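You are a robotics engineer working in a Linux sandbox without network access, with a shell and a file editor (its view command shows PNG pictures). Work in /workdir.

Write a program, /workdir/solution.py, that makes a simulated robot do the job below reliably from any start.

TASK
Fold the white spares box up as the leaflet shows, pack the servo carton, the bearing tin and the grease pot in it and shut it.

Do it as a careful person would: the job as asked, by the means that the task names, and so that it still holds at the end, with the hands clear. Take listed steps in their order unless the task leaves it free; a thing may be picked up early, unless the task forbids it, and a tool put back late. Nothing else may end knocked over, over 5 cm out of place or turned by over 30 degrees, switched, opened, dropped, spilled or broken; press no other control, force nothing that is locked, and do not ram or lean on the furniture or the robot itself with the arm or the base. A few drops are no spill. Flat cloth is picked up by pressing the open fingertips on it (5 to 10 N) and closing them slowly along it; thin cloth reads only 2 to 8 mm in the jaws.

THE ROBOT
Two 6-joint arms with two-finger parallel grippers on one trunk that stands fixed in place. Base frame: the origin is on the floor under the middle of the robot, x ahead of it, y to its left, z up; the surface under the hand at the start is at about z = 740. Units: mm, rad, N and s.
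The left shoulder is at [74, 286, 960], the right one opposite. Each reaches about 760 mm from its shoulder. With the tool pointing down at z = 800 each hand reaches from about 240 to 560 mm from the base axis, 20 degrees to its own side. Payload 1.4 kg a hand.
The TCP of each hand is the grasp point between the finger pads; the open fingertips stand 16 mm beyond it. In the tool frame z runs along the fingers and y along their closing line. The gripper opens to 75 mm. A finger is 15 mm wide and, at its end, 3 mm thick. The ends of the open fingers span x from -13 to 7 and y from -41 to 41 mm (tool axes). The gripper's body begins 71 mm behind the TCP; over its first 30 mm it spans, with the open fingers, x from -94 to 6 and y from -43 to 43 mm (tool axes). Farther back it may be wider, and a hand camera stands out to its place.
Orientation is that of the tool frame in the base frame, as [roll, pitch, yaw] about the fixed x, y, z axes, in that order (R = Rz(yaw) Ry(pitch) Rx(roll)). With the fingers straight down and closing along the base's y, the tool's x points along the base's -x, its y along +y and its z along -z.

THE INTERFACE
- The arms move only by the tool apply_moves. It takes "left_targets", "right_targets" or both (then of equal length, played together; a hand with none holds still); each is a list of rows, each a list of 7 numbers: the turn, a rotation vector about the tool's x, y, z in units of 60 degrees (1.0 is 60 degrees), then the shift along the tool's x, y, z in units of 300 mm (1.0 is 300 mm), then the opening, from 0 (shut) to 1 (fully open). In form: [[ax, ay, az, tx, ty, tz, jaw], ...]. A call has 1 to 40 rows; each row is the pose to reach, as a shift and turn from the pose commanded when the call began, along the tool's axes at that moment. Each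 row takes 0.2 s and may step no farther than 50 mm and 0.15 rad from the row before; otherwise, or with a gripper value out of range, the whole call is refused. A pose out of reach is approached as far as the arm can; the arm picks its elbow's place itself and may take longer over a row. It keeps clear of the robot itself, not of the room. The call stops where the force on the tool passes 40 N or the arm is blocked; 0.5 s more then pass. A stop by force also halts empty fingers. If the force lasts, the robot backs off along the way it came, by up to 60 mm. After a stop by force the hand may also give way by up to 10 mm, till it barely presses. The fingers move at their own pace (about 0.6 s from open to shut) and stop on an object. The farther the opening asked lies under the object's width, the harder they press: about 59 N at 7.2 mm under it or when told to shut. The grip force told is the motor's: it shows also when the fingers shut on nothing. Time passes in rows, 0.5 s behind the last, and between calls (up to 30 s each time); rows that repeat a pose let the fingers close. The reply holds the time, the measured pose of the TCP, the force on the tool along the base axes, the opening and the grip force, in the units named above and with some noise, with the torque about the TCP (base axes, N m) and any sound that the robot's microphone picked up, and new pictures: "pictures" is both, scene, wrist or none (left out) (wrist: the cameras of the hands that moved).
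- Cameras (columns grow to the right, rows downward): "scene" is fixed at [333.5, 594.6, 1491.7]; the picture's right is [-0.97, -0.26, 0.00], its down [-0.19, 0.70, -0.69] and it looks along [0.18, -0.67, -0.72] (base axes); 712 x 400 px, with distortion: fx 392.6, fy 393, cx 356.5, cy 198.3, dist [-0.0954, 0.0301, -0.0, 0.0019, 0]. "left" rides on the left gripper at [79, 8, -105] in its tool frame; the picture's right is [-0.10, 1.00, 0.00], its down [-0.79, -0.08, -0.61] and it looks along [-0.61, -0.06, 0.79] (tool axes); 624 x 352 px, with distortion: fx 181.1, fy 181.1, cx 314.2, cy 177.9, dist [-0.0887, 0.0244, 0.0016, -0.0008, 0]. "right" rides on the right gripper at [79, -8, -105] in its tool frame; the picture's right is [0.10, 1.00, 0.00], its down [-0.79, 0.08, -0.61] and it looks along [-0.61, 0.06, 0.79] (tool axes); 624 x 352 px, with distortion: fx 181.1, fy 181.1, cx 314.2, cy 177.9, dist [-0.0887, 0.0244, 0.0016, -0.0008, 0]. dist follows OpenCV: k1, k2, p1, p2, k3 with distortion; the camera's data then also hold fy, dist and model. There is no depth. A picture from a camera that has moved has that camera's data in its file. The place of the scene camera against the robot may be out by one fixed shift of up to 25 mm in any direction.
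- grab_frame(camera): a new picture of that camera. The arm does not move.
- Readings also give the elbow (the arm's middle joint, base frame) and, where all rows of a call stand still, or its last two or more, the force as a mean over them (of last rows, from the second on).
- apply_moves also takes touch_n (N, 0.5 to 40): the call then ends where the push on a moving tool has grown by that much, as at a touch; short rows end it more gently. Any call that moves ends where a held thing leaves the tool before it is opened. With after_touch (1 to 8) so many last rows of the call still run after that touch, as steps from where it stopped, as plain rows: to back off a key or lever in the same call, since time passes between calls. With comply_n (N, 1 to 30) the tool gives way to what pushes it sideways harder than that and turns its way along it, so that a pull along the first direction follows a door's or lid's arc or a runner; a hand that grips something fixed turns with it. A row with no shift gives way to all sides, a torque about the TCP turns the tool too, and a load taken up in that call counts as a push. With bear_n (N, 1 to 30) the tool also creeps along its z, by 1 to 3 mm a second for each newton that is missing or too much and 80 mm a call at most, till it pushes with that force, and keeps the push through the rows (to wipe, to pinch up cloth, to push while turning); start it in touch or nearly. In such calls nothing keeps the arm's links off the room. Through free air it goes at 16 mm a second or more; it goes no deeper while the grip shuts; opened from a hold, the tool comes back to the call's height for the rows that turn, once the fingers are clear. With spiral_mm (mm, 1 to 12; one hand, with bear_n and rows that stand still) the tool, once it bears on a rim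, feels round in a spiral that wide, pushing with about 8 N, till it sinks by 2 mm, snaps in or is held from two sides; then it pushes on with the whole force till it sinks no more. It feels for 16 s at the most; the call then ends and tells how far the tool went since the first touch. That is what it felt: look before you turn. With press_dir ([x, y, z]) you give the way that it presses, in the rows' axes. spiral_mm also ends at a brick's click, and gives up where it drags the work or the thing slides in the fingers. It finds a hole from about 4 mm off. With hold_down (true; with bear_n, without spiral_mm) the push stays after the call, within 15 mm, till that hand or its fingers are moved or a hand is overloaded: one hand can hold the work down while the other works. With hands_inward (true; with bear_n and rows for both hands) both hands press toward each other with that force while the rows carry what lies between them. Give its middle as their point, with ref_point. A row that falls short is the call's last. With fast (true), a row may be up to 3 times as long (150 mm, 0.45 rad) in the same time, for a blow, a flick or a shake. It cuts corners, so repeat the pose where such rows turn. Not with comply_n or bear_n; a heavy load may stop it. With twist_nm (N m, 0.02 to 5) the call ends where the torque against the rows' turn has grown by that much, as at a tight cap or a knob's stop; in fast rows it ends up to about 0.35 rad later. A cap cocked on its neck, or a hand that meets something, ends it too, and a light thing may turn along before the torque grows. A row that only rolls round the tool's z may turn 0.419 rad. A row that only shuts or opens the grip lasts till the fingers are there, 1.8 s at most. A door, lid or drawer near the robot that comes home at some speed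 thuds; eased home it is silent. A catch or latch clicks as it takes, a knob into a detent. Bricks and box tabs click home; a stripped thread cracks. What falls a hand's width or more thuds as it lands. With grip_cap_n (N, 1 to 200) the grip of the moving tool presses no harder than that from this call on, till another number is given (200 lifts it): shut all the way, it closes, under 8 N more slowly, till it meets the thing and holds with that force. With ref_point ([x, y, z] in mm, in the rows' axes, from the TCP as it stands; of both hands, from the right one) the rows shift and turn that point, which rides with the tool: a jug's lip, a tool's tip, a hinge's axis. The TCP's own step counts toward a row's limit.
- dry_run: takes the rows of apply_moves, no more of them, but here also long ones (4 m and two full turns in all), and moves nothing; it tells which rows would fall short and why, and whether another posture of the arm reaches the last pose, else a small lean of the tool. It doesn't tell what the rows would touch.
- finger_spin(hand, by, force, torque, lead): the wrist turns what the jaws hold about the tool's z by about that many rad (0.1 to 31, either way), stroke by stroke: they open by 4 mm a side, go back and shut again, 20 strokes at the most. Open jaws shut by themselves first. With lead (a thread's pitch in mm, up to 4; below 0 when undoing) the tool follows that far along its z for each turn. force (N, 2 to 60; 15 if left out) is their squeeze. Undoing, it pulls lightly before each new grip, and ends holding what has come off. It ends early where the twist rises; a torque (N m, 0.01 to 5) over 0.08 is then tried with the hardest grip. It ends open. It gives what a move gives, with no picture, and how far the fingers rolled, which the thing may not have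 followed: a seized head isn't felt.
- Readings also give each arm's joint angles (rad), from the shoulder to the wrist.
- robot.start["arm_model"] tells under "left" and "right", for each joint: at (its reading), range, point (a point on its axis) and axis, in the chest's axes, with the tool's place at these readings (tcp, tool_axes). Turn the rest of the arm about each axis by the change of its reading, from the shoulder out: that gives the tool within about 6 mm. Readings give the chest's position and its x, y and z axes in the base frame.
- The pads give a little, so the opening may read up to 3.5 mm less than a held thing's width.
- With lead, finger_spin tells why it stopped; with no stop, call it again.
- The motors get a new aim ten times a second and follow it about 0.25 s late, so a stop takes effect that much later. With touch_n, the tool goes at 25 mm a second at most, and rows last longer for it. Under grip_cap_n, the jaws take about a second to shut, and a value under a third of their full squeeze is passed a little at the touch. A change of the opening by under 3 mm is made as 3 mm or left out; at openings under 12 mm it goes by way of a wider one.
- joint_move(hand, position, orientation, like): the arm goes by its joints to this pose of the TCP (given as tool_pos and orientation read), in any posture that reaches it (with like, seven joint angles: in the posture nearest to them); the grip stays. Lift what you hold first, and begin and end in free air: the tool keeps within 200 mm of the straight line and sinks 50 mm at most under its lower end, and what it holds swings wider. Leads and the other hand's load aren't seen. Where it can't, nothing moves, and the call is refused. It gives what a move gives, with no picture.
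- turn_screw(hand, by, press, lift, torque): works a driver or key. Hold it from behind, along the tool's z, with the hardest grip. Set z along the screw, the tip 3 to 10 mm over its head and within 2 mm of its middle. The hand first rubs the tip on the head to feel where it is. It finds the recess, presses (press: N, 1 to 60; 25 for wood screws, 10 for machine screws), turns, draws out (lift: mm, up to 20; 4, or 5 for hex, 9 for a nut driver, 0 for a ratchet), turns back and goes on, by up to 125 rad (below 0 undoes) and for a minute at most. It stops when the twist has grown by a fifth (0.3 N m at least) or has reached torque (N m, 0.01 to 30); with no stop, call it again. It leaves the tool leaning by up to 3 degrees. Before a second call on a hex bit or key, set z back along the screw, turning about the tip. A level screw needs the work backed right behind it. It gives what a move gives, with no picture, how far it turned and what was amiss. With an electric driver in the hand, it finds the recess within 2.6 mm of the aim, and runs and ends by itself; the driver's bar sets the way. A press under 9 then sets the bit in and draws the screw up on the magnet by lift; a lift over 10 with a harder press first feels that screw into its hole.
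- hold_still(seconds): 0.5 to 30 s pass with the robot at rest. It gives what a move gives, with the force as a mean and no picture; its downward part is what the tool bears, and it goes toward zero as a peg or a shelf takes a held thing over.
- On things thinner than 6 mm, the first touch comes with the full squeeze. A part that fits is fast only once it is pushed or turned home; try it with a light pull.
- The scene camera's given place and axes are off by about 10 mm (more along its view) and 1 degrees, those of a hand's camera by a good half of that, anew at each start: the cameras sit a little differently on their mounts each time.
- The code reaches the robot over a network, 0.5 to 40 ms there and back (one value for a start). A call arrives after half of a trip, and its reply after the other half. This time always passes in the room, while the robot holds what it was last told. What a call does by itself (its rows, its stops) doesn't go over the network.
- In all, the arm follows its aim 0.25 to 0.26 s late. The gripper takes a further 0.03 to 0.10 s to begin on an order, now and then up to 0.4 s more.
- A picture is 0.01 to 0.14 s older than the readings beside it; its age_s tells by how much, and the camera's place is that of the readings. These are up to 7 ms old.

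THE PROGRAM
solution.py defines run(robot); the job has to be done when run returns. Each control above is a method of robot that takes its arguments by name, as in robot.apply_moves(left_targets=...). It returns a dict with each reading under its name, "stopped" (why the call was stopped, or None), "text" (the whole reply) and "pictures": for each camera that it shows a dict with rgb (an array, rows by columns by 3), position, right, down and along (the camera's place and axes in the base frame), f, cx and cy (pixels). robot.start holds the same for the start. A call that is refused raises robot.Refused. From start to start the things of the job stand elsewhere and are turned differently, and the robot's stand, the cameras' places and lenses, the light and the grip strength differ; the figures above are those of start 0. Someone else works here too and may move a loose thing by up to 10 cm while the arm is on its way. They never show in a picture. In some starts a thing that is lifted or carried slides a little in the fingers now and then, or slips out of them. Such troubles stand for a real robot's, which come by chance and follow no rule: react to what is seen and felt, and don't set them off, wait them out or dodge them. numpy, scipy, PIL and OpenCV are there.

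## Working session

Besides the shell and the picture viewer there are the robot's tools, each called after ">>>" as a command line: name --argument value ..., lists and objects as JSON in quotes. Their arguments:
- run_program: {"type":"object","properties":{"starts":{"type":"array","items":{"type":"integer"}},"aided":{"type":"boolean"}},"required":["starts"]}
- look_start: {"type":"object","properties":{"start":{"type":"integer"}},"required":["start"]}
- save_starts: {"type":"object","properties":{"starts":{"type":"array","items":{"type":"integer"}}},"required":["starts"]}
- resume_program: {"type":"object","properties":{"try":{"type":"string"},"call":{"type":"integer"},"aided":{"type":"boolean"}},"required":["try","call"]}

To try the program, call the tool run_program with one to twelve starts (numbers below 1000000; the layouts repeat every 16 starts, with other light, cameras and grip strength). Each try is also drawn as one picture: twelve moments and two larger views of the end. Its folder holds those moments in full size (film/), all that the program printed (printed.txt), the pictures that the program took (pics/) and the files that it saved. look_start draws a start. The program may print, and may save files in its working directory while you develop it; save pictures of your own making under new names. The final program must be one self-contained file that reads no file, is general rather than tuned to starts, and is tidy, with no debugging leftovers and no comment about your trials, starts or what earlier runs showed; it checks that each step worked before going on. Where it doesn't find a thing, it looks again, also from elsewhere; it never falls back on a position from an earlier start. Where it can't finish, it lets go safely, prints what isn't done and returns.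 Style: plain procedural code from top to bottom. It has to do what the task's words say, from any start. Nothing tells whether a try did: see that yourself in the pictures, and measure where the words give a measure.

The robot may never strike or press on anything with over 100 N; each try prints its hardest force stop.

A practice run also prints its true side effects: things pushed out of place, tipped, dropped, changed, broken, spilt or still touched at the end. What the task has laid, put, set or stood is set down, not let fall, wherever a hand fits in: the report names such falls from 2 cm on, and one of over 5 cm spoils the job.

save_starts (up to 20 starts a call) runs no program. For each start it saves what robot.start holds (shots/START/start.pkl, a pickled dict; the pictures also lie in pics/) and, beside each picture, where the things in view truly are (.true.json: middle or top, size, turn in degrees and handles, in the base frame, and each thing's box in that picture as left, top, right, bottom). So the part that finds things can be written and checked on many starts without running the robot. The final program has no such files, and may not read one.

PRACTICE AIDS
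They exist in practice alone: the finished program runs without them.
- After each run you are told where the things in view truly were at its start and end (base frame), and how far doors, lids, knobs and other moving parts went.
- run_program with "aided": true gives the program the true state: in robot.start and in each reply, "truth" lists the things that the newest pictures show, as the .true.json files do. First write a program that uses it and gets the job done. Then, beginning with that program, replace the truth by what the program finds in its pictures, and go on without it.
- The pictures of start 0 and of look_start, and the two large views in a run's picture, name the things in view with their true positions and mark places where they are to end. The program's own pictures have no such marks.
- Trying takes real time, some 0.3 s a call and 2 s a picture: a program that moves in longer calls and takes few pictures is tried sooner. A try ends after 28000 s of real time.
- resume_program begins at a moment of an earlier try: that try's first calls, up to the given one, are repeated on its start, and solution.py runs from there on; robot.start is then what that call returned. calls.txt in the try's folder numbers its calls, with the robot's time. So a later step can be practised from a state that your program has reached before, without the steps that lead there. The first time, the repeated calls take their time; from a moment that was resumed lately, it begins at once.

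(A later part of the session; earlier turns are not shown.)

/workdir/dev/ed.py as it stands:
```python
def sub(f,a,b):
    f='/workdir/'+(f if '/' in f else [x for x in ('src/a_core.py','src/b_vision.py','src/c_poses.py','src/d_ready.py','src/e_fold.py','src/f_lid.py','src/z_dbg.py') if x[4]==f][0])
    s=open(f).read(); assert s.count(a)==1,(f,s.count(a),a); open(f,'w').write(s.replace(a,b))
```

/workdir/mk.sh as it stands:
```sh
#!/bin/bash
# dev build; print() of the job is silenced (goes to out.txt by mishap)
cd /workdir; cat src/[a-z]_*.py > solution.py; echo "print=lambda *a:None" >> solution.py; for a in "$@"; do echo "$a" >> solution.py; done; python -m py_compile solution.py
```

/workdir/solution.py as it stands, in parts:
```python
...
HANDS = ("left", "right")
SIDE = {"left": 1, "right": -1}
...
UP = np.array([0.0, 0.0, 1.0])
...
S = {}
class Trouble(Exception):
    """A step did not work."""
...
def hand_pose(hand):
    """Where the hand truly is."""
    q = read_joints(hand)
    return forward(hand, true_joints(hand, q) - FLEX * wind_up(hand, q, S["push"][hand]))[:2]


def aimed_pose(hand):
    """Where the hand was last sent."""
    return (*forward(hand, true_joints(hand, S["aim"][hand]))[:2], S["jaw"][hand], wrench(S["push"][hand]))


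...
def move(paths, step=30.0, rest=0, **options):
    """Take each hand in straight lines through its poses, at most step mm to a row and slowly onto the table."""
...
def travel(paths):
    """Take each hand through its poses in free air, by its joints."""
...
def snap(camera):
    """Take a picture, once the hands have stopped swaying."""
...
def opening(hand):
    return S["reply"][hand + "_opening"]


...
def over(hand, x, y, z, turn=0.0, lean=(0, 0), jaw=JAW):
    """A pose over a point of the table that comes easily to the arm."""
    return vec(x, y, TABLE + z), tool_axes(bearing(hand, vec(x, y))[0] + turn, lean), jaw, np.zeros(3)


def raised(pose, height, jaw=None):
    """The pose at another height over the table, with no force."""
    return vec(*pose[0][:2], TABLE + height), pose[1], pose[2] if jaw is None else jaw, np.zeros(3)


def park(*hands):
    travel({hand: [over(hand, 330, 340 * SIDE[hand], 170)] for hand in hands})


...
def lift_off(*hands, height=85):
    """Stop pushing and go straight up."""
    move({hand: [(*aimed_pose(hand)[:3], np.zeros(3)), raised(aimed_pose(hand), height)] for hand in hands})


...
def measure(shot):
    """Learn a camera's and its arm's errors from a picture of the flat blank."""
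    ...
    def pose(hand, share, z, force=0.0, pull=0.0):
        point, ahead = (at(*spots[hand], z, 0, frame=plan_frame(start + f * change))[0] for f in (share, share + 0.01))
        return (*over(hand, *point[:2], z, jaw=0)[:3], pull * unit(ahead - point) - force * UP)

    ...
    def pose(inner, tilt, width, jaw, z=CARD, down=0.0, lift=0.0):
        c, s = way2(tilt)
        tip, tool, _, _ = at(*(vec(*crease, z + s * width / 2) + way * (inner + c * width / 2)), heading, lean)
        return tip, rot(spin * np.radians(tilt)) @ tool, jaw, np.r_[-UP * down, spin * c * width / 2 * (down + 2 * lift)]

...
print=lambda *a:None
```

```bash
cd /workdir; sed -n 1,150p src/a_core.py
```

```text
"""Fold the spares box, pack the three parts and shut it.

Lengths are in mm.  The box frame has its origin on the table under the middle
of the floor panel, y toward the lid and z up.  A hand's pose is the middle of
its fingertips and the tool's axes.
"""
import re

import cv2
import numpy as np
from scipy.ndimage import gaussian_filter1d
from scipy.optimize import least_squares
from scipy.spatial.transform import Rotation

HANDS = ("left", "right")
SIDE = {"left": 1, "right": -1}
TABLE = 740.0
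CARD = 3.0
TIP = 16.0
JAW = 75.0
DOWN = np.diag([-1.0, 1.0, -1.0])
UP = np.array([0.0, 0.0, 1.0])
JOINTS = [0, 1, 3, 4, 5, 6]
DEADBAND = np.array([5.0, 12.0, 10.0, 7.0, 6.0, 9.0]) / 1000
STIFFNESS = np.array([76.0, 76.0, 76.0, 10.7, 10.7, 10.0]) * 1000
FLEX = 0.07
MOST_LEAD = 88.0
CELL = 4.0
TABLE_XS, TABLE_YS = np.arange(-260, 1000, CELL), np.arange(-700, 900, CELL)

# Per part: length, width, and the heights between which it has its colour.
PARTS = {"grease pot": (39, 39, 14, 20), "bearing tin": (48, 48, 13, 19), "servo carton": (56, 42, 0, 21)}

# What the program knows: the robot, the arms' state and the filter's estimate.
S = {}


class Trouble(Exception):
    """A step did not work."""


# ---------------------------------------------------------------- geometry

def vec(*values):
    return np.array(values, float)


def rot(turn):
    return cv2.Rodrigues(np.asarray(turn, float))[0]


def rotvec(matrix):
    return Rotation.from_matrix(matrix).as_rotvec()


def about(axis, degrees):
    return rot(np.eye(3)["xyz".index(axis)] * np.radians(degrees))


def way2(degrees):
    return vec(np.cos(np.radians(degrees)), np.sin(np.radians(degrees)))


def wrap(angle):
    return (angle + np.pi) % (2 * np.pi) - np.pi


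def unit(v):
    return v / (np.linalg.norm(v, axis=-1, keepdims=True) + 1e-12)


def blank_panels():
    """The die-cut blank: name -> (parent, point on the crease, outward way, outline)."""
    def strip(half0, y0, half1, y1):
        return [(-half0, y0), (half0, y0), (half1, y1), (-half1, y1)]

    panels = {
        "floor": (None, None, None, strip(91.5, -74.1, 91.5, 74.1)),
        "front": ("floor", (0, -74.1), (0, -1), strip(90.7, -74.1, 90.7, -125)),
        "top": ("front", (0, -125), (0, -1), strip(88.4, -125, 88.4, -132)),
        "inner": ("top", (0, -132), (0, -1), strip(88.2, -132, 85.3, -180.5)),
        "back": ("floor", (0, 74.1), (0, 1), strip(90.5, 74.1, 90.5, 125.1)),
        "lid": ("back", (0, 125.1), (0, 1), strip(87.2, 125.1, 87.2, 262.6)),
        "flap": ("lid", (0, 262.6), (0, 1), strip(81.3, 262.6, 70, 306)),
    }
    for s, tag in ((-1, "-"), (1, "+")):
        wall = [(91.5, -70.7), (142, -70.7), (142, 70.7), (91.5, 70.7)]
        ear = [(93.6, 70.7), (140, 70.7), (140, 111.5), (131, 129.7), (93.6, 129.7)]
        wing = [(87.2, 131), (100, 136.5), (113.5, 152), (128.5, 179.5), (128.5, 240), (87.2, 257)]
        tab = [(32, -180.5), (67, -180.5), (66, -184), (33, -184)]
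        panels["side" + tag] = ("floor", (91.5 * s, 0), (s, 0), [(x * s, y) for x, y in wall])
        for e, end in ((-1, "front"), (1, "back")):
            panels[end + " ear" + tag] = ("side" + tag, (117 * s, 70.7 * e), (0, e),
                                          [(x * s, y * e) for x, y in ear])
        panels["wing" + tag] = ("lid", (87.2 * s, 194), (s, 0), [(x * s, y) for x, y in wing])
        panels["tab" + tag] = ("inner", None, None, [(x * s, y) for x, y in tab])
    for name, (parent, point, way, outline) in panels.items():
        outline = np.array(outline, float)
        if cv2.contourArea(outline.astype(np.float32), oriented=True) < 0:
            outline = outline[::-1]
        panels[name] = (parent, point, way, outline)
    return panels


PANELS = blank_panels()
CREASES = [name for name in PANELS if PANELS[name][1] is not None]

# Places in the filter's state.  An arm has joint offsets, joint sag, its camera's mount and a fresh error per picture.
ARM = {"left": 0, "right": 18}
SCENE, BOX, FOLD = 36, 42, 48
SHAKE = {"left": FOLD + len(CREASES), "right": FOLD + len(CREASES) + 6}
STATES = SHAKE["right"] + 6
PLACE = [BOX, BOX + 1, BOX + 5]


def box_frame(x=None):
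    x = S["x"] if x is None else x
    return x[BOX:BOX + 3] + UP * TABLE, rot([x[BOX + 3], x[BOX + 4], 0]) @ rot(UP * x[BOX + 5])


def fold(name):
    return float(np.degrees(S["x"][FOLD + CREASES.index(name)]))


def panel_frames(x):
    """Per panel (origin, axes) that take the flat blank's coordinates to the base frame."""
    origin, axes = box_frame(x)
    frames = {"floor": (origin + axes[:, 2] * CARD / 2, axes)}
    for name, (parent, point, way, _) in PANELS.items():
        if parent is not None:
            origin, axes = frames[parent]
            if point is not None:
                turn = rot(np.cross(vec(*way, 0), UP) * x[FOLD + CREASES.index(name)])
                pivot = vec(*point, 0)
                origin, axes = origin + axes @ (pivot - turn @ pivot), axes @ turn
            frames[name] = (origin, axes)
    return frames


# -------------------------------------------------------------- kinematics

def forward(hand, q):
    """Fingertip place, tool axes, and each joint's axis and point."""
    model = S["model"][hand]
    turn, shift, axes, points = np.eye(3), np.zeros(3), [], []
    for axis, point, angle in zip(model["axes"], model["points"], q - model["at"]):
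        axes.append(turn @ axis)
        points.append(turn @ point + shift)
        step = rot(axis * angle)
        shift = shift + turn @ (point - step @ point)
```

```bash
cd /workdir; cat src/b_vision.py
```

```text
# ------------------------------------------------------------------ cameras

def camera_pose(shot, x):
    """Place and axes (columns: right, down, along) of a picture's camera, with its errors applied."""
    camera = shot["camera"]
    if camera == "scene":
        place = shot["position"] + x[SCENE:SCENE + 3]
        axes = rot(x[SCENE + 3:SCENE + 6]) @ np.array([shot["right"], shot["down"], shot["along"]]).T
        return place, axes
    k, j = ARM[camera] + 12, SHAKE[camera]
    tip, tool = forward(camera, true_joints(camera, shot["joints"][camera], x))[:2]
    tip, tool = tip + x[j:j + 3], rot(x[j + 3:j + 6]) @ tool
    place, axes = S["mount"][camera]
    return tip + tool @ (place + x[k:k + 3]), tool @ rot(x[k + 3:k + 6]) @ axes


def project(shot, pose, points):
    local = (points - pose[0]) @ pose[1]
    depth = np.maximum(local[..., 2], 1.0)
    u, v = local[..., 0] / depth, local[..., 1] / depth
    k1, k2, p1, p2, k3 = shot.get("dist", np.zeros(5))
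    r = np.minimum(u * u + v * v, 9.0)
    gain = 1 + r * (k1 + r * (k2 + r * k3))
    return np.stack([shot["f"] * (u * gain + 2 * p1 * u * v + p2 * (r + 2 * u * u)) + shot["cx"],
                     shot.get("fy", shot["f"]) * (v * gain + p1 * (r + 2 * v * v) + 2 * p2 * u * v) + shot["cy"]], -1)


def in_front(pose, points):
    return unit(points - pose[0]) @ pose[1][:, 2] > 0.42


def sample(image, pixels, border=cv2.BORDER_REPLICATE):
    pixels = pixels.astype(np.float32)
    return cv2.remap(image, pixels[..., 0], pixels[..., 1], cv2.INTER_LINEAR, borderMode=border)


def corners(xs, ys, zs):
    return np.array([(x, y, z) for x in xs for y in ys for z in zs], float)


def arm_parts(hand, q, jaw):
    """Convex pieces of an arm, each as its corners."""
    tip, tool, _, joints = forward(hand, true_joints(hand, q))
    parts = [corners((-94, 8), (-52, 52), (-78, -120)), corners((-76, -12), (-32, 32), (-120, -215)),
             corners((-20, 105), (-22, 22), (-125, -165))]
    for side in (-1, 1):
        parts.append(np.vstack([corners((back, 7), side * (jaw / 2 + vec(0, thick)), (-height,))
                                for height, back, thick in ((0, -5, 2), (10, -13, 3), (75, -94, 24), (87, -94, 24))]))
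    cube = corners(*[(-42, 42)] * 3)
    links = [np.vstack([joints[i] + cube, joints[i + 1] + cube]) for i in (1, 2, 3)]
    return [tip + part @ tool.T for part in parts] + links


def robot_mask(shot):
    """Nonzero where a picture shows the arms."""
    mask, pose = np.zeros(shot["rgb"].shape[:2], np.uint8), camera_pose(shot, S["x"])
    for hand in HANDS:
        for part in arm_parts(hand, shot["joints"][hand], shot["jaws"][hand]):
            cloud = np.vstack([(f * part[:, None] + (1 - f) * part).reshape(-1, 3) for f in (0.25, 0.5)])
            cloud = cloud[in_front(pose, cloud) & (np.linalg.norm(cloud - pose[0], axis=1) > 62)]
            if len(cloud) > 2:
                cv2.fillConvexPoly(mask, cv2.convexHull(project(shot, pose, cloud).astype(np.int32)), 1)
    return cv2.dilate(mask, np.ones((7, 7)))


def develop(shot):
    shot["smooth"] = cv2.GaussianBlur(shot["rgb"].astype(np.float32), (0, 0), 0.7)
    shot["level"] = np.log(shot["smooth"] @ vec(0, 0.35, 0.65).astype(np.float32) + 15)
    shot["robot"] = robot_mask(shot)
    return shot


def snap(camera):
    """Take a picture, once the hands have stopped swaying."""
    readings = S["reply"] = S["robot"].hold_still(seconds=0.5)
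    reply = S["robot"].grab_frame(camera=camera)
    shot = dict(reply["pictures"][camera], camera=camera, joints={hand: read_joints(hand, readings) for hand in HANDS},
                jaws={hand: readings[hand + "_opening"] for hand in HANDS})
    if camera != "scene" and camera not in S["mount"]:
        tip, tool = read_pose(camera, readings)
        axes = Rotation.from_matrix(np.array([shot["right"], shot["down"], shot["along"]]).T).as_matrix()
        S["mount"][camera] = (tool.T @ (shot["position"] - tip), tool.T @ axes)
    note("snap", reply, shot)  #D
    return develop(shot)


# ------------------------------------------------- following the card's edges

def edge_points(spacing=5.0):
    """Points along every panel's edges: panel, place, way along the edge, and the crease it lies on (or -1)."""
    found = []
    for index, (name, (parent, _, _, outline)) in enumerate(PANELS.items()):
        joined = {other: other for other in PANELS if PANELS[other][0] == name} | ({parent: name} if parent else {})
        for a, b in zip(outline, np.roll(outline, -1, 0)):
            length = np.linalg.norm(b - a)
            count = int((length - 4) / spacing)
            for i in range(count):
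                place = a + (b - a) * (2 + (i + 0.5) / count * (length - 4)) / length
                on = [crease for other, crease in joined.items()
                      if cv2.pointPolygonTest(PANELS[other][3].astype(np.float32), tuple(place), True) > -0.5]
                if not on or on[0] in CREASES:
                    found.append((index, vec(*place, 0), vec(*(b - a) / length, 0), CREASES.index(on[0]) if on else -1))
    return [np.array(column) for column in zip(*found)]


def panel_borders():
    """Per panel, lines (a, b, c) with a x + b y + c > 0 inside it."""
    borders = np.tile(vec(0, 0, 1), (len(PANELS), 6, 1))
    for lines, (_, _, _, outline) in zip(borders, PANELS.values()):
        inward = unit(np.roll(outline, -1, 0) - outline)[:, ::-1] * vec(-1, 1)
        lines[:len(outline)] = np.c_[inward, -(inward * outline).sum(1)]
    return borders


def lineage(name):
    """The creases that carry a panel."""
    return [] if name == "floor" else [name] * (name in CREASES) + lineage(PANELS[name][0])


EDGE_PANEL, EDGE_PLACE, EDGE_WAY, EDGE_CREASE = edge_points()
BORDERS = panel_borders()
CHAINS = {"front": "inner", "back": "lid"}
SWINGS = {"front": (0, 1.65), "back": (0, 1.6), "inner": (-0.7, 2.3), "lid": (0, 1.7)}
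CARRIES = np.array([[crease in lineage(name) for name in PANELS] for crease in CREASES])


def card_gap(origins, axes, eye, points):
    """Along each ray from the eye through a point: how far beyond the point the first card lies."""
    start, rays = np.einsum("pi,pij->pj", eye - origins, axes)[:, None], (points - eye) @ axes
    share = -start[..., 2] / np.where(np.abs(rays[..., 2]) < 1e-9, 1e-9, rays[..., 2])
    hits = start + share[..., None] * rays + UP
    inside = (hits @ BORDERS.transpose(0, 2, 1) > -0.5).all(2) & (share > 0)
    return (np.where(inside, share, 9).min(0) - 1) * np.linalg.norm(points - eye, axis=1)


def outline(shot, x, panels=True, pose=None, ignored=()):
    """The card's edges as a camera should see them (of all panels, or of those that are marked), less some creases."""
    frames, pose = panel_frames(x), pose or camera_pose(shot, x)
    origins, axes = (np.array(column) for column in zip(*frames.values()))
    cut = EDGE_CREASE < 0
    bent = (np.abs(x[FOLD + EDGE_CREASE]) > 0.6) & ~np.isin(EDGE_CREASE, ignored)
    chosen = np.flatnonzero((cut | bent) & (np.ones(len(PANELS), bool) & panels)[EDGE_PANEL])
    panel, cut, turn = EDGE_PANEL[chosen], cut[chosen], axes[EDGE_PANEL[chosen]]
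    height = np.einsum("ni,ni->n", pose[0] - origins[panel], turn[..., 2])
    points = origins[panel] + np.einsum("nij,nj->ni", turn, EDGE_PLACE[chosen] + np.outer(np.sign(height), UP * CARD / 2))
    ways = np.einsum("nij,nj->ni", turn, EDGE_WAY[chosen])
    outs = np.cross(ways, turn[..., 2])
    pixels = project(shot, pose, points)
    slope = np.stack([project(shot, pose, points + 0.1 * d) - pixels for d in np.eye(3)], -1) / 0.1
    along = np.einsum("nij,nj->ni", slope, ways)
    normals = unit(along[:, ::-1] * vec(1, -1))
    normals *= np.where(np.einsum("ni,nij,nj->n", normals, slope, outs) < 0, -1, 1)[:, None]
    gains = np.einsum("ni,nij->nj", normals, slope)
    rows, columns = shot["level"].shape
    keep = in_front(pose, points) & (pixels > 3).all(1) & (pixels < vec(columns - 4, rows - 4)).all(1)
    keep &= sample(shot["robot"], pixels[None])[0] == 0
    keep &= card_gap(origins, axes, pose[0], points) > -3
    rim = np.einsum("ni,ni->n", unit(pose[0] - points), outs) > 0.25
    flat = (turn[:, 2, 2] > 0.7) & (height > 0) & (card_gap(origins, axes, pose[0], points + 4 * outs) > 500)
    view = {"panels": panel, "points": points, "pixels": pixels, "normals": normals, "gains": gains,
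            "falls": cut & (rim | flat), "weights": np.minimum(1.0, np.linalg.norm(along, axis=1) * 1.25) * np.where(cut, 1, 0.3)}
    return {key: value[keep] for key, value in view.items()} | {"frames": frames, "pose": pose}


def edge_jacobian(shot, x, view):
    """How far each edge point moves across its edge (px) for a change of each state."""
    points, gains, camera = view["points"], view["gains"], shot["camera"]
    jac = np.zeros((len(points), STATES))

    def turning(pivot):
        return np.cross(points - pivot, gains)

    jac[:, BOX:BOX + 3], jac[:, BOX + 3:BOX + 6] = gains, turning(box_frame(x)[0])
    for i, name in enumerate(CREASES):
        parent, point, way, _ = PANELS[name]
        origin, axes = view["frames"][parent]
        hinge = axes @ vec(way[1], -way[0], 0)
        jac[:, FOLD + i] = turning(origin + axes @ vec(*point, 0)) @ hinge * CARRIES[i, view["panels"]]
    eye = view["pose"][0]
    if camera == "scene":
        jac[:, SCENE:SCENE + 3], jac[:, SCENE + 3:SCENE + 6] = -gains, -turning(eye)
    else:
        k, j, q = ARM[camera], SHAKE[camera], shot["joints"][camera]
        tip, tool, axes, pivots = forward(camera, true_joints(camera, q, x))
        jac[:, k:k + 6] = -np.stack([turning(pivot) @ axis for axis, pivot in zip(axes, pivots)], 1)
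        jac[:, k + 6:k + 12] = jac[:, k:k + 6] * sag_levers(camera, q)
        jac[:, k + 12:k + 15], jac[:, k + 15:k + 18] = -gains @ tool, -turning(eye) @ tool
        jac[:, j:j + 3], jac[:, j + 3:j + 6] = -gains, -turning(tip)
    return jac


def edge_peaks(shot, view, reach):
    """Per edge point, at half-pixel steps across it: the fall in brightness, and how sure an edge lies there."""
    if not len(view["points"]):
        return np.zeros((2, 0, 4 * reach + 1))
    normals = view["normals"][:, None]
    line = view["pixels"][:, None] + np.arange(-reach - 1, reach + 1.1, 0.5)[:, None] * normals
    levels = np.array([sample(shot["level"], line + aside * normals[..., ::-1] * vec(1, -1)) for aside in (-2, 0, 2)])
    falls = levels[..., :-4] - levels[..., 4:]
    fall = falls.mean(0)
    fall = np.where(view["falls"][:, None], fall, np.abs(fall))
    peaks = (fall >= np.roll(fall, 1, 1)) & (fall > np.roll(fall, -1, 1))
    return fall, peaks * np.clip((fall - falls.std(0) - 0.03) / 0.12, 0, 1)


def evidence(shot, view, reach, blur):
    """Per edge point and offset: positive near a lone edge, negative where there is none."""
    margin = int(4 * blur)
    peaks = edge_peaks(shot, view, reach + margin)[1]
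    near = np.minimum(gaussian_filter1d(peaks, 2 * blur, 1) * 5 * blur, 1)
    around = np.minimum(gaussian_filter1d(near, 6 * blur, 1), 1)
    return ((near - 0.6 * around - 0.12) * view["weights"][:, None])[:, 2 * margin:-2 * margin]


def search(shots, x, cov, panels):
    """Sample the loose states for the place at which most edges of these panels match."""
    free = PLACE + [FOLD + i for i in range(len(CREASES)) if cov[FOLD + i, FOLD + i] > 0.03 ** 2 and panels[CARRIES[i]].any()]
    spread = np.minimum(np.sqrt(np.diag(cov))[free], [20, 20] + [0.14] * (len(free) - 2))
    x, chance, centre, width = x.copy(), np.random.default_rng(1), x[free], 1.3 * spread
    for blur in (3.5, 2.5, 1.8, 1.2):
        views = [outline(shot, x, panels) for shot in shots]
        table = np.vstack([evidence(shot, view, 40, blur) for shot, view in zip(shots, views)]).astype(np.float32)
        jac = np.vstack([edge_jacobian(shot, x, view)[:, free] for shot, view in zip(shots, views)]).astype(np.float32)
        tries = chance.normal(size=(2500, len(free))) * width
        for _ in range(2):
            steps = np.clip(80.5 + 2 * tries.astype(np.float32) @ jac.T, 0, 160).astype(np.int32)
            scores = table[np.arange(len(table)), steps].sum(1) - (((x[free] + tries - centre) / spread) ** 2).sum(1)
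            elite = tries[np.argsort(-scores)[:40]]
            width = 0.5 * elite.std(0) + 0.04 * spread
            tries = np.vstack([elite, np.repeat(elite, 20, 0) + chance.normal(size=(800, len(free))) * width])
        x[free] += elite[0]
        width = np.maximum(2 * width, 0.25 * spread)
    return x


def scan(shots, x, chain, spreads, panels):
    """Swing a chain of creases through their likely angles and keep those at which these panels' edges match best."""
    poses, masked = [camera_pose(shot, x) for shot in shots], []
    for shot, pose in zip(shots, poses):
        taken, others = np.zeros_like(shot["robot"]), outline(shot, x, ~CARRIES[chain[0]], pose)
        for pixel in others["pixels"][edge_peaks(shot, others, 2)[1].max(1, initial=0) > 0.4]:
            cv2.circle(taken, np.round(pixel).astype(int), 2, 1, -1)
        masked.append(dict(shot, robot=shot["robot"] | taken))
    centre, x, scores = S["x"][FOLD + chain], x.copy(), []
    reach, step, blur = (4, 0.035, 1.3) if len(chain) == 1 else (3, 0.055, 1.8)
    ranges = [np.arange(*np.clip(middle + reach * spread * vec(-1, 1), *SWINGS.get(CREASES[i], (0, 2.3))), step)
              for i, middle, spread in zip(chain, centre, spreads)]
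    angles = np.stack(np.meshgrid(*ranges), -1).reshape(-1, len(chain))
    for x[FOLD + chain] in angles:
        scores.append(sum(evidence(shot, outline(shot, x, panels, pose, chain), 0, blur).sum() for shot, pose in zip(masked, poses)))
    x[FOLD + chain] = angles[np.argmax(np.array(scores) - 0.5 * (((angles - centre) / spreads) ** 2).sum(1))]
    return x


def refine(shots, x, prior, cov, limits):
    """The filter's update, begun at a state near the truth: (state, covariance, matched points, points)."""
    known = np.linalg.inv(cov)
    for limit in limits:
        views = [outline(shot, x) for shot in shots]
        jac = np.vstack([edge_jacobian(shot, x, view) for shot, view in zip(shots, views)])
        fall, peaks = (np.vstack(part) for part in zip(*[edge_peaks(shot, view, limit + 1) for shot, view in zip(shots, views)]))
        reach = np.clip(2 + 2.5 * np.sqrt(np.einsum("ni,ij,nj->n", jac, cov, jac)), 2.5, limit)
        offsets, rows = np.arange(-limit - 1, limit + 1.1, 0.5), np.arange(len(jac))
        score = peaks * (1 + np.clip(fall, 0, 1)) * (1 - 0.4 * (offsets / reach[:, None]) ** 2) * (np.abs(offsets) <= reach[:, None])
        best = np.argmax(score[:, 1:-1], 1) + 1
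        before, peak, after = (fall[rows, best + i] for i in (-1, 0, 1))
        offsets = offsets[best] + np.clip(0.25 * (before - after) / np.minimum(before - 2 * peak + after, -1e-6), -0.25, 0.25)
        sure = peaks[rows, best] * (score[rows, best] > 0.2) * np.concatenate([view["weights"] for view in views])
        change = np.zeros(STATES)
        for _ in range(5):
            weights = sure / (1 + ((offsets - jac @ change) / (0.35 * reach)) ** 2) ** 2 / (0.5 + 0.1 * reach) ** 2
            after = np.linalg.inv(known + jac.T @ (weights[:, None] * jac))
            change = after @ (jac.T @ (weights * offsets) + known @ (prior - x))
        x = x + change
    good = (sure > 0) & (np.abs(offsets - jac @ change) < 1.0)
    return x, (after + after.T) / 2, int(good.sum()), len(good)


def belief():
    """The filter's estimate, with new errors for the next pictures."""
    x, cov, first = S["x"].copy(), S["cov"].copy(), SHAKE["left"]
    x[first:], cov[first:], cov[:, first:] = 0, 0, 0
    cov[first:, first:] = np.diag(np.square([0.8, 0.8, 0.8, 0.004, 0.004, 0.004] * 2))
    return x, cov


def fit(shots, place=None):
    """Find the box and its loose folds in pictures: (state, covariance, matched points, points)."""
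    prior, cov = belief()
    x, spreads = prior.copy(), np.sqrt(np.diag(cov))[FOLD:FOLD + len(CREASES)]
    if place is not None:
        x[PLACE] = place
    loose = np.flatnonzero(spreads > np.radians(9))
    x = search(shots, x, cov, ~CARRIES[loose].any(0))
    left = list(loose)
    while left:
        chain = np.array(left[:1] + [i for i in left if CREASES[i] == CHAINS.get(CREASES[left[0]])])
        left = [i for i in left if i not in chain]
        x = scan(shots, x, chain, spreads[chain], CARRIES[chain[0]])
        if len(chain) > 1 or (CARRIES[chain[0]] & CARRIES[left].any(0)).any():
            x = search(shots, x, cov, CARRIES[chain[0]] | ~CARRIES[left].any(0))
    prior[FOLD + loose] = x[FOLD + loose]
    return refine(shots, x, prior, cov, (5, 4, 3, 3))


def loosen(index, spread, value=None):
    """Tell the filter that a state may have changed (and what it is likely to be now)."""
    S["cov"][index, index] += spread ** 2
    if value is not None:
        S["x"][index] = value


def loosen_box(shift, degrees):
    for index, spread in zip(PLACE, (shift, shift, np.radians(degrees))):
        loosen(index, spread)


def expect(name, degrees, spread):
    loosen(FOLD + CREASES.index(name), np.radians(spread), np.radians(degrees))


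def know(name, degrees, spread=2):
    """Tell the filter a fold that other panels hold in place."""
    index = FOLD + CREASES.index(name)
    S["cov"][index], S["cov"][:, index] = 0, 0
    expect(name, degrees, spread)


# ------------------------------------------------- finding things on the table

def top_view(shot, xs, ys):
    """The picture as seen from above, black where the arms hide the table; rows run along x, columns along y."""
    grid = np.stack([*np.meshgrid(xs, ys, indexing="ij"), np.full((len(xs), len(ys)), TABLE + CARD)], -1)
    pose = camera_pose(shot, S["x"])
    pixels = np.where(in_front(pose, grid)[..., None], project(shot, pose, grid), -9)
    return sample(shot["smooth"] * (shot["robot"] == 0)[..., None], pixels, cv2.BORDER_CONSTANT)


def whiteness(shot):
    """Per cell of the table: 1 for white card, -1 for the brown top, 0 for what is dark or hidden."""
    view = top_view(shot, TABLE_XS, TABLE_YS)
    warm, bright = (view[..., 0] - view[..., 2]) / (view[..., 0] + view[..., 2] + 1), view[..., 0] > 55
    middle = bright & (np.abs(TABLE_XS - 450) < 200)[:, None] & (np.abs(TABLE_YS - 50) < 400)
    if middle.sum() < 500:
        raise Trouble("the table is not in view")
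    split = np.percentile(warm[middle], (4, 85)).mean()
    return (np.clip((split - warm) / 0.05, -1, 1) * bright).astype(np.float32)


def footprint(place, eye=None):
    """The cells round the box's middle that it covers, seen from above or from an eye."""
    x, shape = S["x"].copy(), np.zeros((181, 181), np.uint8)
    x[PLACE] = place
    for name, (origin, axes) in panel_frames(x).items():
        points = origin + PANELS[name][3] @ axes[:, :2].T
        if eye is not None:
            points = eye + (points - eye) * (eye[2] - TABLE - CARD) / np.maximum(eye[2] - points[:, 2:], 40)
        cv2.fillPoly(shape, [np.round(((points[:, :2] - place[:2])[:, ::-1] / CELL + 90) * 16).astype(np.int32)], 1, shift=4)
    return cv2.morphologyEx(shape, cv2.MORPH_CLOSE, np.ones((3, 3)))


def find_box(shot, turns):
    """Search the whole table for the box, turned by one of these angles (degrees): its likeliest place."""
    card, eye, best = whiteness(shot), camera_pose(shot, S["x"])[0], (-1.0, None)
    for turn in turns:
        place = S["x"][PLACE] + vec(0, 0, np.radians(turn))
        shape = footprint(place, eye)
        rim = shape - cv2.erode(shape, np.ones((11, 11)))
        ring = cv2.dilate(shape, np.ones((11, 11))) - shape
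        pattern = (0.3 * shape / shape.sum() + 0.25 * rim / rim.sum() - 0.45 * ring / ring.sum()).astype(np.float32)
        _, score, _, (j, i) = cv2.minMaxLoc(cv2.matchTemplate(card, pattern, cv2.TM_CCORR))
        if score > best[0]:
            best = (score, vec(TABLE_XS[i + 90], TABLE_YS[j + 90], place[2]))
    return best[1]


def free_depth(shot):
    """How far from the robot the leaflet's foot stands: the nearest large white thing beyond the box."""
    card = (whiteness(shot) > 0.3).astype(np.uint8)
    i, j = np.searchsorted(TABLE_XS, S["x"][BOX]), np.searchsorted(TABLE_YS, S["x"][BOX + 1])
    card[i - 90:i + 91, j - 90:j + 91] &= 1 - cv2.dilate(footprint(S["x"][PLACE]), np.ones((7, 7)))
    card[(TABLE_XS < S["x"][BOX] + 100)[:, None] | (np.abs(TABLE_YS - 100) > 250)] = 0
    stats = cv2.connectedComponentsWithStats(card)[2][1:]
    return TABLE_XS[stats[stats[:, cv2.CC_STAT_AREA] > 400, cv2.CC_STAT_TOP].min(initial=len(TABLE_XS) - 1)]


def learn_white(shot):
    """Take a camera's colour cast from the flat blank."""
    origin, axes = box_frame()
    points = origin + corners(range(-70, 71, 20), range(-160, 250, 20), (CARD,)) @ axes.T
    pixels = project(shot, camera_pose(shot, S["x"]), points)[None]
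    colours = sample(shot["smooth"], pixels)[sample(1 - shot["robot"], pixels, cv2.BORDER_CONSTANT) > 0]
    S["white"][shot["camera"]] = np.median(colours, 0) / 200


def part_colour(shot, name):
    """Where a picture has the colour of a part."""
    red, green, blue = np.moveaxis(np.log(shot["smooth"] / S["white"][shot["camera"]] + 12), -1, 0)
    if name == "bearing tin":
        return (red - green > 0.55) & (red - green > 2 * (green - blue))
    if name == "grease pot":
        return (green - blue > 0.6) & (green - blue > 2.5 * (red - green))
    return (blue - red > 0.17) & (blue - green > 0.04)


def part_corners(name, place):
    length, width, low, high = PARTS[name]
    if length > width:
        shape = corners((-length / 2, length / 2), (-width / 2, width / 2), (low, high))
    else:
        shape = np.array([(*way2(angle) * width / 2, z) for angle in range(0, 360, 15) for z in (low, high)])
    return shape @ rot(UP * place[2]).T + vec(*place[:2], TABLE)


def find_part(shot, name):
    """Fit a part's outline to the patches of its colour: (x, y, yaw) and the misfit in mm, or None."""
    pose, best = camera_pose(shot, S["x"]), None
    colour = (part_colour(shot, name) & (shot["robot"] == 0)).astype(np.uint8)
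    _, labels, stats, middles = cv2.connectedComponentsWithStats(cv2.morphologyEx(colour, cv2.MORPH_CLOSE, np.ones((9, 9))))
    ways = np.array([way2(angle) for angle in range(0, 360, 12)])
    grid = corners(np.arange(150, 720, 8), np.arange(-480, 480, 8), (TABLE + 15,))
    grid = grid[in_front(pose, grid)]
    spots, hidden = project(shot, pose, grid), cv2.dilate(np.pad(shot["robot"][1:-1, 1:-1], 1, constant_values=1), np.ones((5, 5)))
    for label in 1 + np.argsort(-stats[1:, cv2.CC_STAT_AREA])[:4]:
        pixels = np.argwhere((labels == label) & (colour > 0))[:, ::-1]
        near = np.linalg.norm(spots - middles[label], axis=1)
        if len(pixels) < 30 or near.min() > 10:
            continue
        tips = pixels[np.argmax(pixels @ ways.T, 0)]
        clear, guess = hidden[tips[:, 1], tips[:, 0]] == 0, grid[np.argmin(near)]
        if clear.sum() < 18:
            continue
        scale = np.linalg.norm(guess - pose[0]) / shot["f"]

        def misfit(place):
            return ((project(shot, pose, part_corners(name, place)) @ ways.T).max(0) - (tips * ways).sum(1) - 0.5)[clear] * scale

        for yaw in np.arange(4 if PARTS[name][0] > PARTS[name][1] else 1) * np.pi / 4:
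            found = least_squares(misfit, vec(*guess[:2], yaw), loss="soft_l1", x_scale=(1, 1, 0.03), max_nfev=25)
            error = np.abs(found.fun).mean()
            if error < 5.5 and (best is None or error < best[1]):
                best = (found.x, error)
    return best


def find_fingertips(shot):
    """Pixels of the two open fingertips in a hand camera's picture, or None."""
    place, axes = S["mount"][shot["camera"]]
    red, tips = shot["smooth"][..., 0], []
    for side in (-1, 1):
        u, v = np.round(project(shot, (place, axes), vec(4.5, side * 38.5, 0))).astype(int)
        patch = cv2.resize(red[v - 22:v + 38, u - 24:u + 24], None, fx=4, fy=4, interpolation=cv2.INTER_LINEAR)
        dark, light = np.percentile(patch[-40:], 12), np.percentile(patch[:80], 30)
        if light < 1.6 * dark:
            return None
        _, labels, stats, _ = cv2.connectedComponentsWithStats((patch < (dark + light) / 2).astype(np.uint8))
        if len(stats) < 2:
            return None
        rows, columns = np.nonzero(labels == 1 + np.argmax(stats[1:, cv2.CC_STAT_AREA]))
        end = columns[rows < rows.min() + 8]
        if rows.min() < 8 or np.ptp(end) > 36:
            return None
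        tips.append(((end.mean() + 0.5) / 4 - 0.5 + u - 24, rows.min() / 4 - 0.5 + v - 22))
    return np.array(tips)


def fit_mount(shot, tips):
    """Correct a hand camera's mount so that the open fingertips are where it sees them."""
    hand = shot["camera"]
    k, (place, axes) = ARM[hand] + 12, S["mount"][hand]
    ends = np.array([vec(4.5, side * (shot["jaws"][hand] / 2 + 1.2), 0) for side in (-1, 1)])

    def seen(x):
        return project(shot, (place + x[k:k + 3], rot(x[k + 3:k + 6]) @ axes), ends).ravel()

    prior, x, cov = S["x"], S["x"].copy(), S["cov"]
    for _ in range(3):
        jac = np.zeros((4, STATES))
        for i in range(k, k + 6):
            jac[:, i] = (seen(x + 1e-4 * np.eye(STATES)[i]) - seen(x)) / 1e-4
        gain = cov @ jac.T @ np.linalg.inv(jac @ cov @ jac.T + np.diag([0.3, 0.6, 0.3, 0.6]) ** 2)
        x = prior + gain @ (tips.ravel() - seen(x) + jac @ (x - prior))
    S["x"], S["cov"] = x, cov - gain @ jac @ cov
```

```bash
cd /workdir; ls pics | head -40
```

```text
a.png
b.png
blank0.png
leaf0.png
m0.png
m1.png
m2.png
m3.png
rect.png
```

View /workdir/runs/071_start52/film.png

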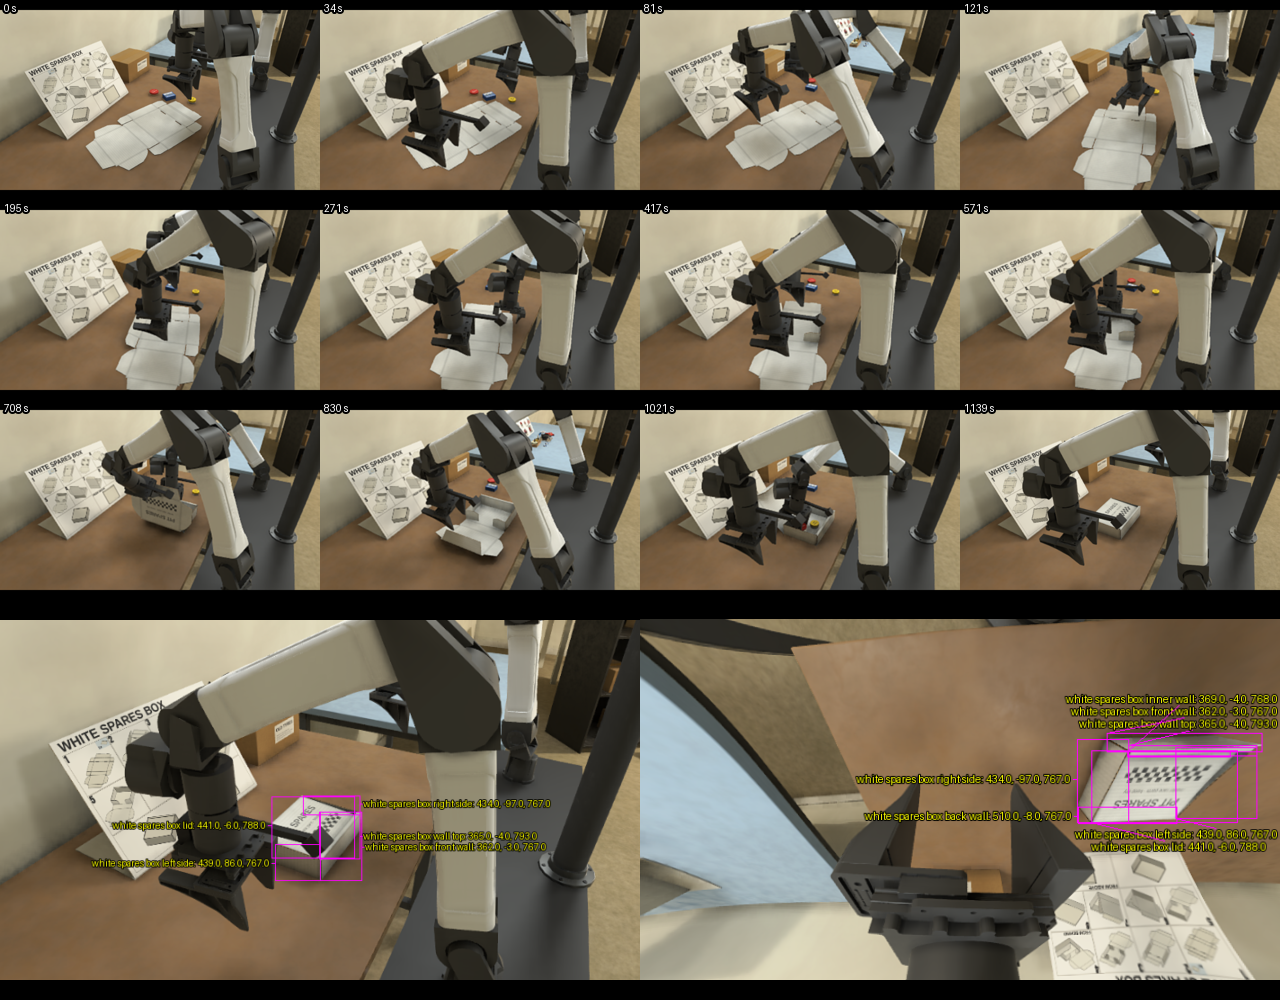

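```bash
cd /workdir/dev; cat > /tmp/e1.py <<'E'
from ed import sub
sub('d','''    """Find the flat blank in the scene camera's picture, and plan where to work on it."""
    shot = snap("scene")
    if not measure(shot):
        park(*HANDS)
        shot = snap("scene")
        if not measure(shot):
            raise Trouble("the flat box was not found")
''','''    """Find the flat blank, if need be with the hands aside or by their cameras, and plan where to work on it."""
    for camera in ("scene", "scene", *HANDS):
        if camera in HANDS:
            travel({camera: [over(camera, 350, 130 * SIDE[camera], 260)]})
        shot = snap(camera)
        if measure(shot):
            break
        park(*HANDS)
    else:
        raise Trouble("the flat box was not found")
''')
sub('d','''    way = [origin] + [(pose[0], *goal[1:]) for pose in past_lid if point[1] > pose[0][1]] + [goal]
    for way in (way, way[::-1]):
        move({hand: [raised(pose, low + height) for pose in way[:1] + way + way[-1:]] + way[-1:]}, step=25, rest=1, slips=0)
        if opening(hand) < held - 6:
            raise Trouble("the %s slipped out" % name)
        if hand_pose(hand)[0][2] < way[-1][0][2] + 10:
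            break
    move({hand: [(*way[-1][:2], held + 11, -UP)]}, rest=2, grip_cap_n=200)
    S["fallen"].discard(name)
    lift_off(hand, height=height + 30)
    if way[-1] is origin:
        raise Trouble("something lay where the %s was to go" % name)
''','''    detour = [(pose[0], *goal[1:]) for pose in past_lid if point[1] > pose[0][1]]

    def carry(first, last):
        """Tells whether the part got down at the last pose."""
        way = [raised(pose, low + height) for pose in (first, first, *detour, last, last)]
        try:
            move({hand: way + [last]}, step=25, rest=1, slips=0)
        except Trouble as trouble:
            if "left the tool" in str(trouble):
                raise
            return False
        if opening(hand) < held - 6:
            raise Trouble("the %s slipped out" % name)
        return hand_pose(hand)[0][2] < last[0][2] + 10

    arrived = carry(origin, goal)
    if not arrived:
        carry(aimed_pose(hand), origin)
    move({hand: [(*aimed_pose(hand)[:2], held + 11, -UP)]}, rest=2, grip_cap_n=200)
    S["fallen"].discard(name)
    lift_off(hand, height=height + 30)
    if not arrived:
        raise Trouble("something was in the way of the " + name)
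''')
E
PYTHONPATH=. python /tmp/e1.py; cd ..; cat > final.py <<'E'
#!/usr/bin/env python3
# builds the clean solution.py from src/[a-y]_*.py (drops lines that end in #D)
import glob,re,ast,builtins
text=''.join(open(f).read() for f in sorted(glob.glob('/workdir/src/[a-y]_*.py')))
text=''.join(l for l in text.splitlines(True) if not l.rstrip().endswith('#D'))
open('/workdir/solution.py','w').write(text)
tree=ast.parse(text)
defined=set(dir(builtins))
for n in ast.walk(tree):
    if isinstance(n,(ast.FunctionDef,ast.ClassDef)): defined.add(n.name)
    elif isinstance(n,ast.Name) and isinstance(n.ctx,ast.Store): defined.add(n.id)
    elif isinstance(n,ast.arg): defined.add(n.arg)
    elif isinstance(n,ast.alias): defined.add(n.asname or n.name)
    elif isinstance(n,ast.ExceptHandler) and n.name: defined.add(n.name)
loads=[n.id for n in ast.walk(tree) if isinstance(n,ast.Name) and isinstance(n.ctx,ast.Load)]
print('undefined',set(loads)-defined)
top=[n.name for n in tree.body if isinstance(n,(ast.FunctionDef,ast.ClassDef))]+[t.id for n in tree.body if isinstance(n,ast.Assign) for t in ast.walk(n.targets[0]) if isinstance(t,ast.Name)]
print('unused',[t for t in top if t not in loads],'twice',{t for t in top if top.count(t)>1})
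for f in ast.walk(tree):
    if isinstance(f,ast.FunctionDef):
        st={n.id for n in ast.walk(f) if isinstance(n,ast.Name) and isinstance(n.ctx,ast.Store)}|{a.arg for a in f.args.args}
        ld={n.id for n in ast.walk(f) if isinstance(n,ast.Name) and isinstance(n.ctx,ast.Load)}
        if st-ld-{'_'}: print('unused in',f.name,st-ld-{'_'})
keys=re.findall(r'S\["([^"]+)"\]',text); print('once',[k for k in set(keys) if keys.count(k)==1])
print(len(text.splitlines()),'lines, longest',max(map(len,text.splitlines())),'over120',sum(len(l)>120 for l in text.splitlines()))
E
chmod +x final.py; ./final.py; grep -n "#" solution.py | cut -c1-150; awk 'length>120{print FILENAME":"FNR": "length}' solution.py | wc -l
```

```text
undefined set()
unused ['run'] twice set()
once []
2081 lines, longest 143 over120 36
31:# Per part: length, width, and the heights between which it has its colour.
34:# What the program knows: the robot, the arms' state and the filter's estimate.
42:# ---------------------------------------------------------------- geometry
108:# Places in the filter's state.  An arm has joint offsets, joint sag, its camera's mount and a fresh error per picture.
140:# -------------------------------------------------------------- kinematics
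252:# ------------------------------------------------------------------ motion
253:# A pose is (fingertips' middle, tool axes, jaw opening, force that the tips exert).
401:# ------------------------------------------------------------------ cameras
486:# ------------------------------------------------- following the card's edges
728:# ------------------------------------------------- finding things on the table
885:# ---------------------------------------------------------- poses about the box
886:# These are given in the box frame with x away from the robot while the box lies flat.  Where
887:# the lid points to the right, everything is mirrored and the hands change roles.
1037:# ------------------------------------------------------- looking and checking
1107:# --------------------------------------------------------------- getting ready
1234:# -------------------------------------------------------------- the three parts
1403:# -------------------------------------------------------------- folding the body
1611:            # The front wall is kept low, or it would swing up in place of the crease.
1669:        # With the inner wall eased, the ears slip out from under it.
1781:# ------------------------------------------------------------------- the lid
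1932:    # The hands need room between the box and the robot's chest, so the box is pushed out first.
1954:        # Jaws that are forced open tell that the inner fingers are caught on the flap's edges.
1962:    # Only the outer fingers go aside, so far that wings which spring out again cannot catch between the jaws.
2002:# -------------------------------------------------------------------- the job
36
```

```bash
cd /workdir; awk 'length>120 && !/#D$/{print FILENAME":"FNR":"$0}' src/[a-y]_*.py | sed 's/^src\///'; ./mk.sh "_m=measure" "def measure(shot): return False if shot['camera']=='scene' else _m(shot)" "STOP='ready'" "_mv=move; _n=[0]" "def move(paths,step=30.0,rest=0,**o):
    if o.get('slips')==0 and not _n[0]:
        _n[0]=1; _mv({h:p[:-1] for h,p in paths.items()},step,rest,**o); raise Trouble('forced')
    return _mv(paths,step,rest,**o)"
```

```text
a_core.py:338:            slight = not reply["stopped"] and max(map(float, re.findall(r"short by ([\d.]+) mm", str(short))), default=9) < 3
b_vision.py:147:    points = origins[panel] + np.einsum("nij,nj->ni", turn, EDGE_PLACE[chosen] + np.outer(np.sign(height), UP * CARD / 2))
b_vision.py:163:            "falls": cut & (rim | flat), "weights": np.minimum(1.0, np.linalg.norm(along, axis=1) * 1.25) * np.where(cut, 1, 0.3)}
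b_vision.py:219:    free = PLACE + [FOLD + i for i in range(len(CREASES)) if cov[FOLD + i, FOLD + i] > 0.03 ** 2 and panels[CARRIES[i]].any()]
b_vision.py:252:        scores.append(sum(evidence(shot, outline(shot, x, panels, pose, chain), 0, blur).sum() for shot, pose in zip(masked, poses)))
b_vision.py:263:        fall, peaks = (np.vstack(part) for part in zip(*[edge_peaks(shot, view, limit + 1) for shot, view in zip(shots, views)]))
b_vision.py:266:        score = peaks * (1 + np.clip(fall, 0, 1)) * (1 - 0.4 * (offsets / reach[:, None]) ** 2) * (np.abs(offsets) <= reach[:, None])
b_vision.py:269:        offsets = offsets[best] + np.clip(0.25 * (before - after) / np.minimum(before - 2 * peak + after, -1e-6), -0.25, 0.25)
b_vision.py:360:        cv2.fillPoly(shape, [np.round(((points[:, :2] - place[:2])[:, ::-1] / CELL + 90) * 16).astype(np.int32)], 1, shift=4)
b_vision.py:421:    _, labels, stats, middles = cv2.connectedComponentsWithStats(cv2.morphologyEx(colour, cv2.MORPH_CLOSE, np.ones((9, 9))))
b_vision.py:425:    spots, hidden = project(shot, pose, grid), cv2.dilate(np.pad(shot["robot"][1:-1, 1:-1], 1, constant_values=1), np.ones((5, 5)))
b_vision.py:438:            return ((project(shot, pose, part_corners(name, place)) @ ways.T).max(0) - (tips * ways).sum(1) - 0.5)[clear] * scale
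d_ready.py:113:    move({hand: [pose(hand, f, low[hand], 6, 3.5) for f in (0.03, 0.25, 0.5, 0.75, 1.05)] for hand in HANDS}, step=14, rest=1)
d_ready.py:173:            pose = reachable("right", over("right", x, y, 4 + CARD * boxed, turn, -lean * way2(ahead + turn), width + (14 if boxed else 22)))
d_ready.py:177:            spots = (pose[0] + corners((5, -8, -20, -40)[:3 + boxed], (-pose[2] / 2 - 3, pose[2] / 2 + 3), (0,)) @ pose[1].T)[:, :2]
d_ready.py:188:    past_lid = [over(hand, S["x"][BOX], S["x"][BOX + 1] - 170, height + 40)] * (S["stage"] == "turned" and not inside(name, 25))
d_ready.py:249:    return point[0] > 320 - margin and reach < 485 + margin and np.linalg.norm(room - point[:2], axis=1).min() > 72 - margin
e_fold.py:6:    """Raise a flat panel a little: one finger presses behind its crease, the other grips its cut edge and tips it up."""
e_fold.py:13:        return tip, rot(spin * np.radians(tilt)) @ tool, jaw, np.r_[-UP * down, spin * c * width / 2 * (down + 2 * lift)]
e_fold.py:26:        move({hand: [pose(inner, np.degrees(np.arctan2(up, out)), np.hypot(up, out), 0, CARD, 25, 5) for out, up in edges]}, step=6)
e_fold.py:65:        angle = np.degrees(max(np.arccos(np.clip(out / length, -1, 1)) * (out > 0), np.arctan2(z - 1.5, out) % (2 * np.pi)))
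e_fold.py:78:          + [pose(spot(min(angle, 60))[0] + 8, spot(min(angle, 90))[1]), pose(edge + 8 if angle < 90 else off + 28, 80)]}, step=10)
e_fold.py:105:        return at((hinge - lever * s) * side, (70.7 + lever * c) * end, z, first + side * end * np.clip(1.25 * degrees, 0, 65),
e_fold.py:113:        move({hand: [pose(angle, 0, 9, 38, pad=0)] * 3 + [pose(a, 0, 9, 38, pad=0) for a in np.linspace(angle, 52, 4)]}, step=12, rest=1)
e_fold.py:148:    return vec(-74.1, 1.5) + vec(-1, 1) * (50.9 * way2(front) + 7 * way2(front + top) + length * way2(front + top + inner))
e_fold.py:182:    move({hand: [at(-6, y - 22, max(z - 22, 3), 0, (0, 28)), at(-6, y + 2, max(z - 22, 3), 0, (0, 28), 0, (0, 1, 0))]}, step=12)
e_fold.py:192:    """Clamp the inner wall straight right down to the top's outer crease and swing it inward, so that this crease gives."""
e_fold.py:258:    """Bend the inner wall over the ears and down, and squeeze it to the front wall so that its tabs find their slots."""
e_fold.py:276:    steer(hand, [pose(a, max(b, bend + 2), 23, forward, down, True) for a, b, forward, down in stations if a > wall], 4, 1)
e_fold.py:294:    """Squeeze the inner wall to the front wall, and tip the hand so that the inner finger drives the tabs into their slots."""
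e_fold.py:368:            return at((91.5 - 43 * s) * side, 70.7 + 43 * c, z, -90, (6 * side, -39), 0, (-force * side * c, -force * s, 0))
e_fold.py:373:            move({hand: [pose(angle - 35), pose(70, 0.3), pose(100, 1), pose(125, 1.6), pose(150, 2.2), pose(168, 3.5)]}, step=10, rest=20)
e_fold.py:384:    counts = {turn: np.cumprod([wrist_turn(hand, front_grip(x, 23, 5, turn, place=place)) < 102 for place in places]).sum()
f_lid.py:144:        return {h: [on_wing(side, *folds, max(wing[side], angle), jaw, 0, (-side * inward * (angle / 90) ** 2, -0.4 * down, -down))
f_lid.py:193:    move({h: [on_wing(side, 92, 62, 90, jaw, aside=jaw / 2 - 3) for jaw in (12, 24, 36, 48, 60)] for h, side in sides.items()}, rest=2)
f_lid.py:195:    move({h: [on_wing(side, 92, 62, 90, 60, 24, aside=29), on_wing(side, 92, 62, 90, 60, 28, aside=58)] for h, side in sides.items()}, step=10)
```

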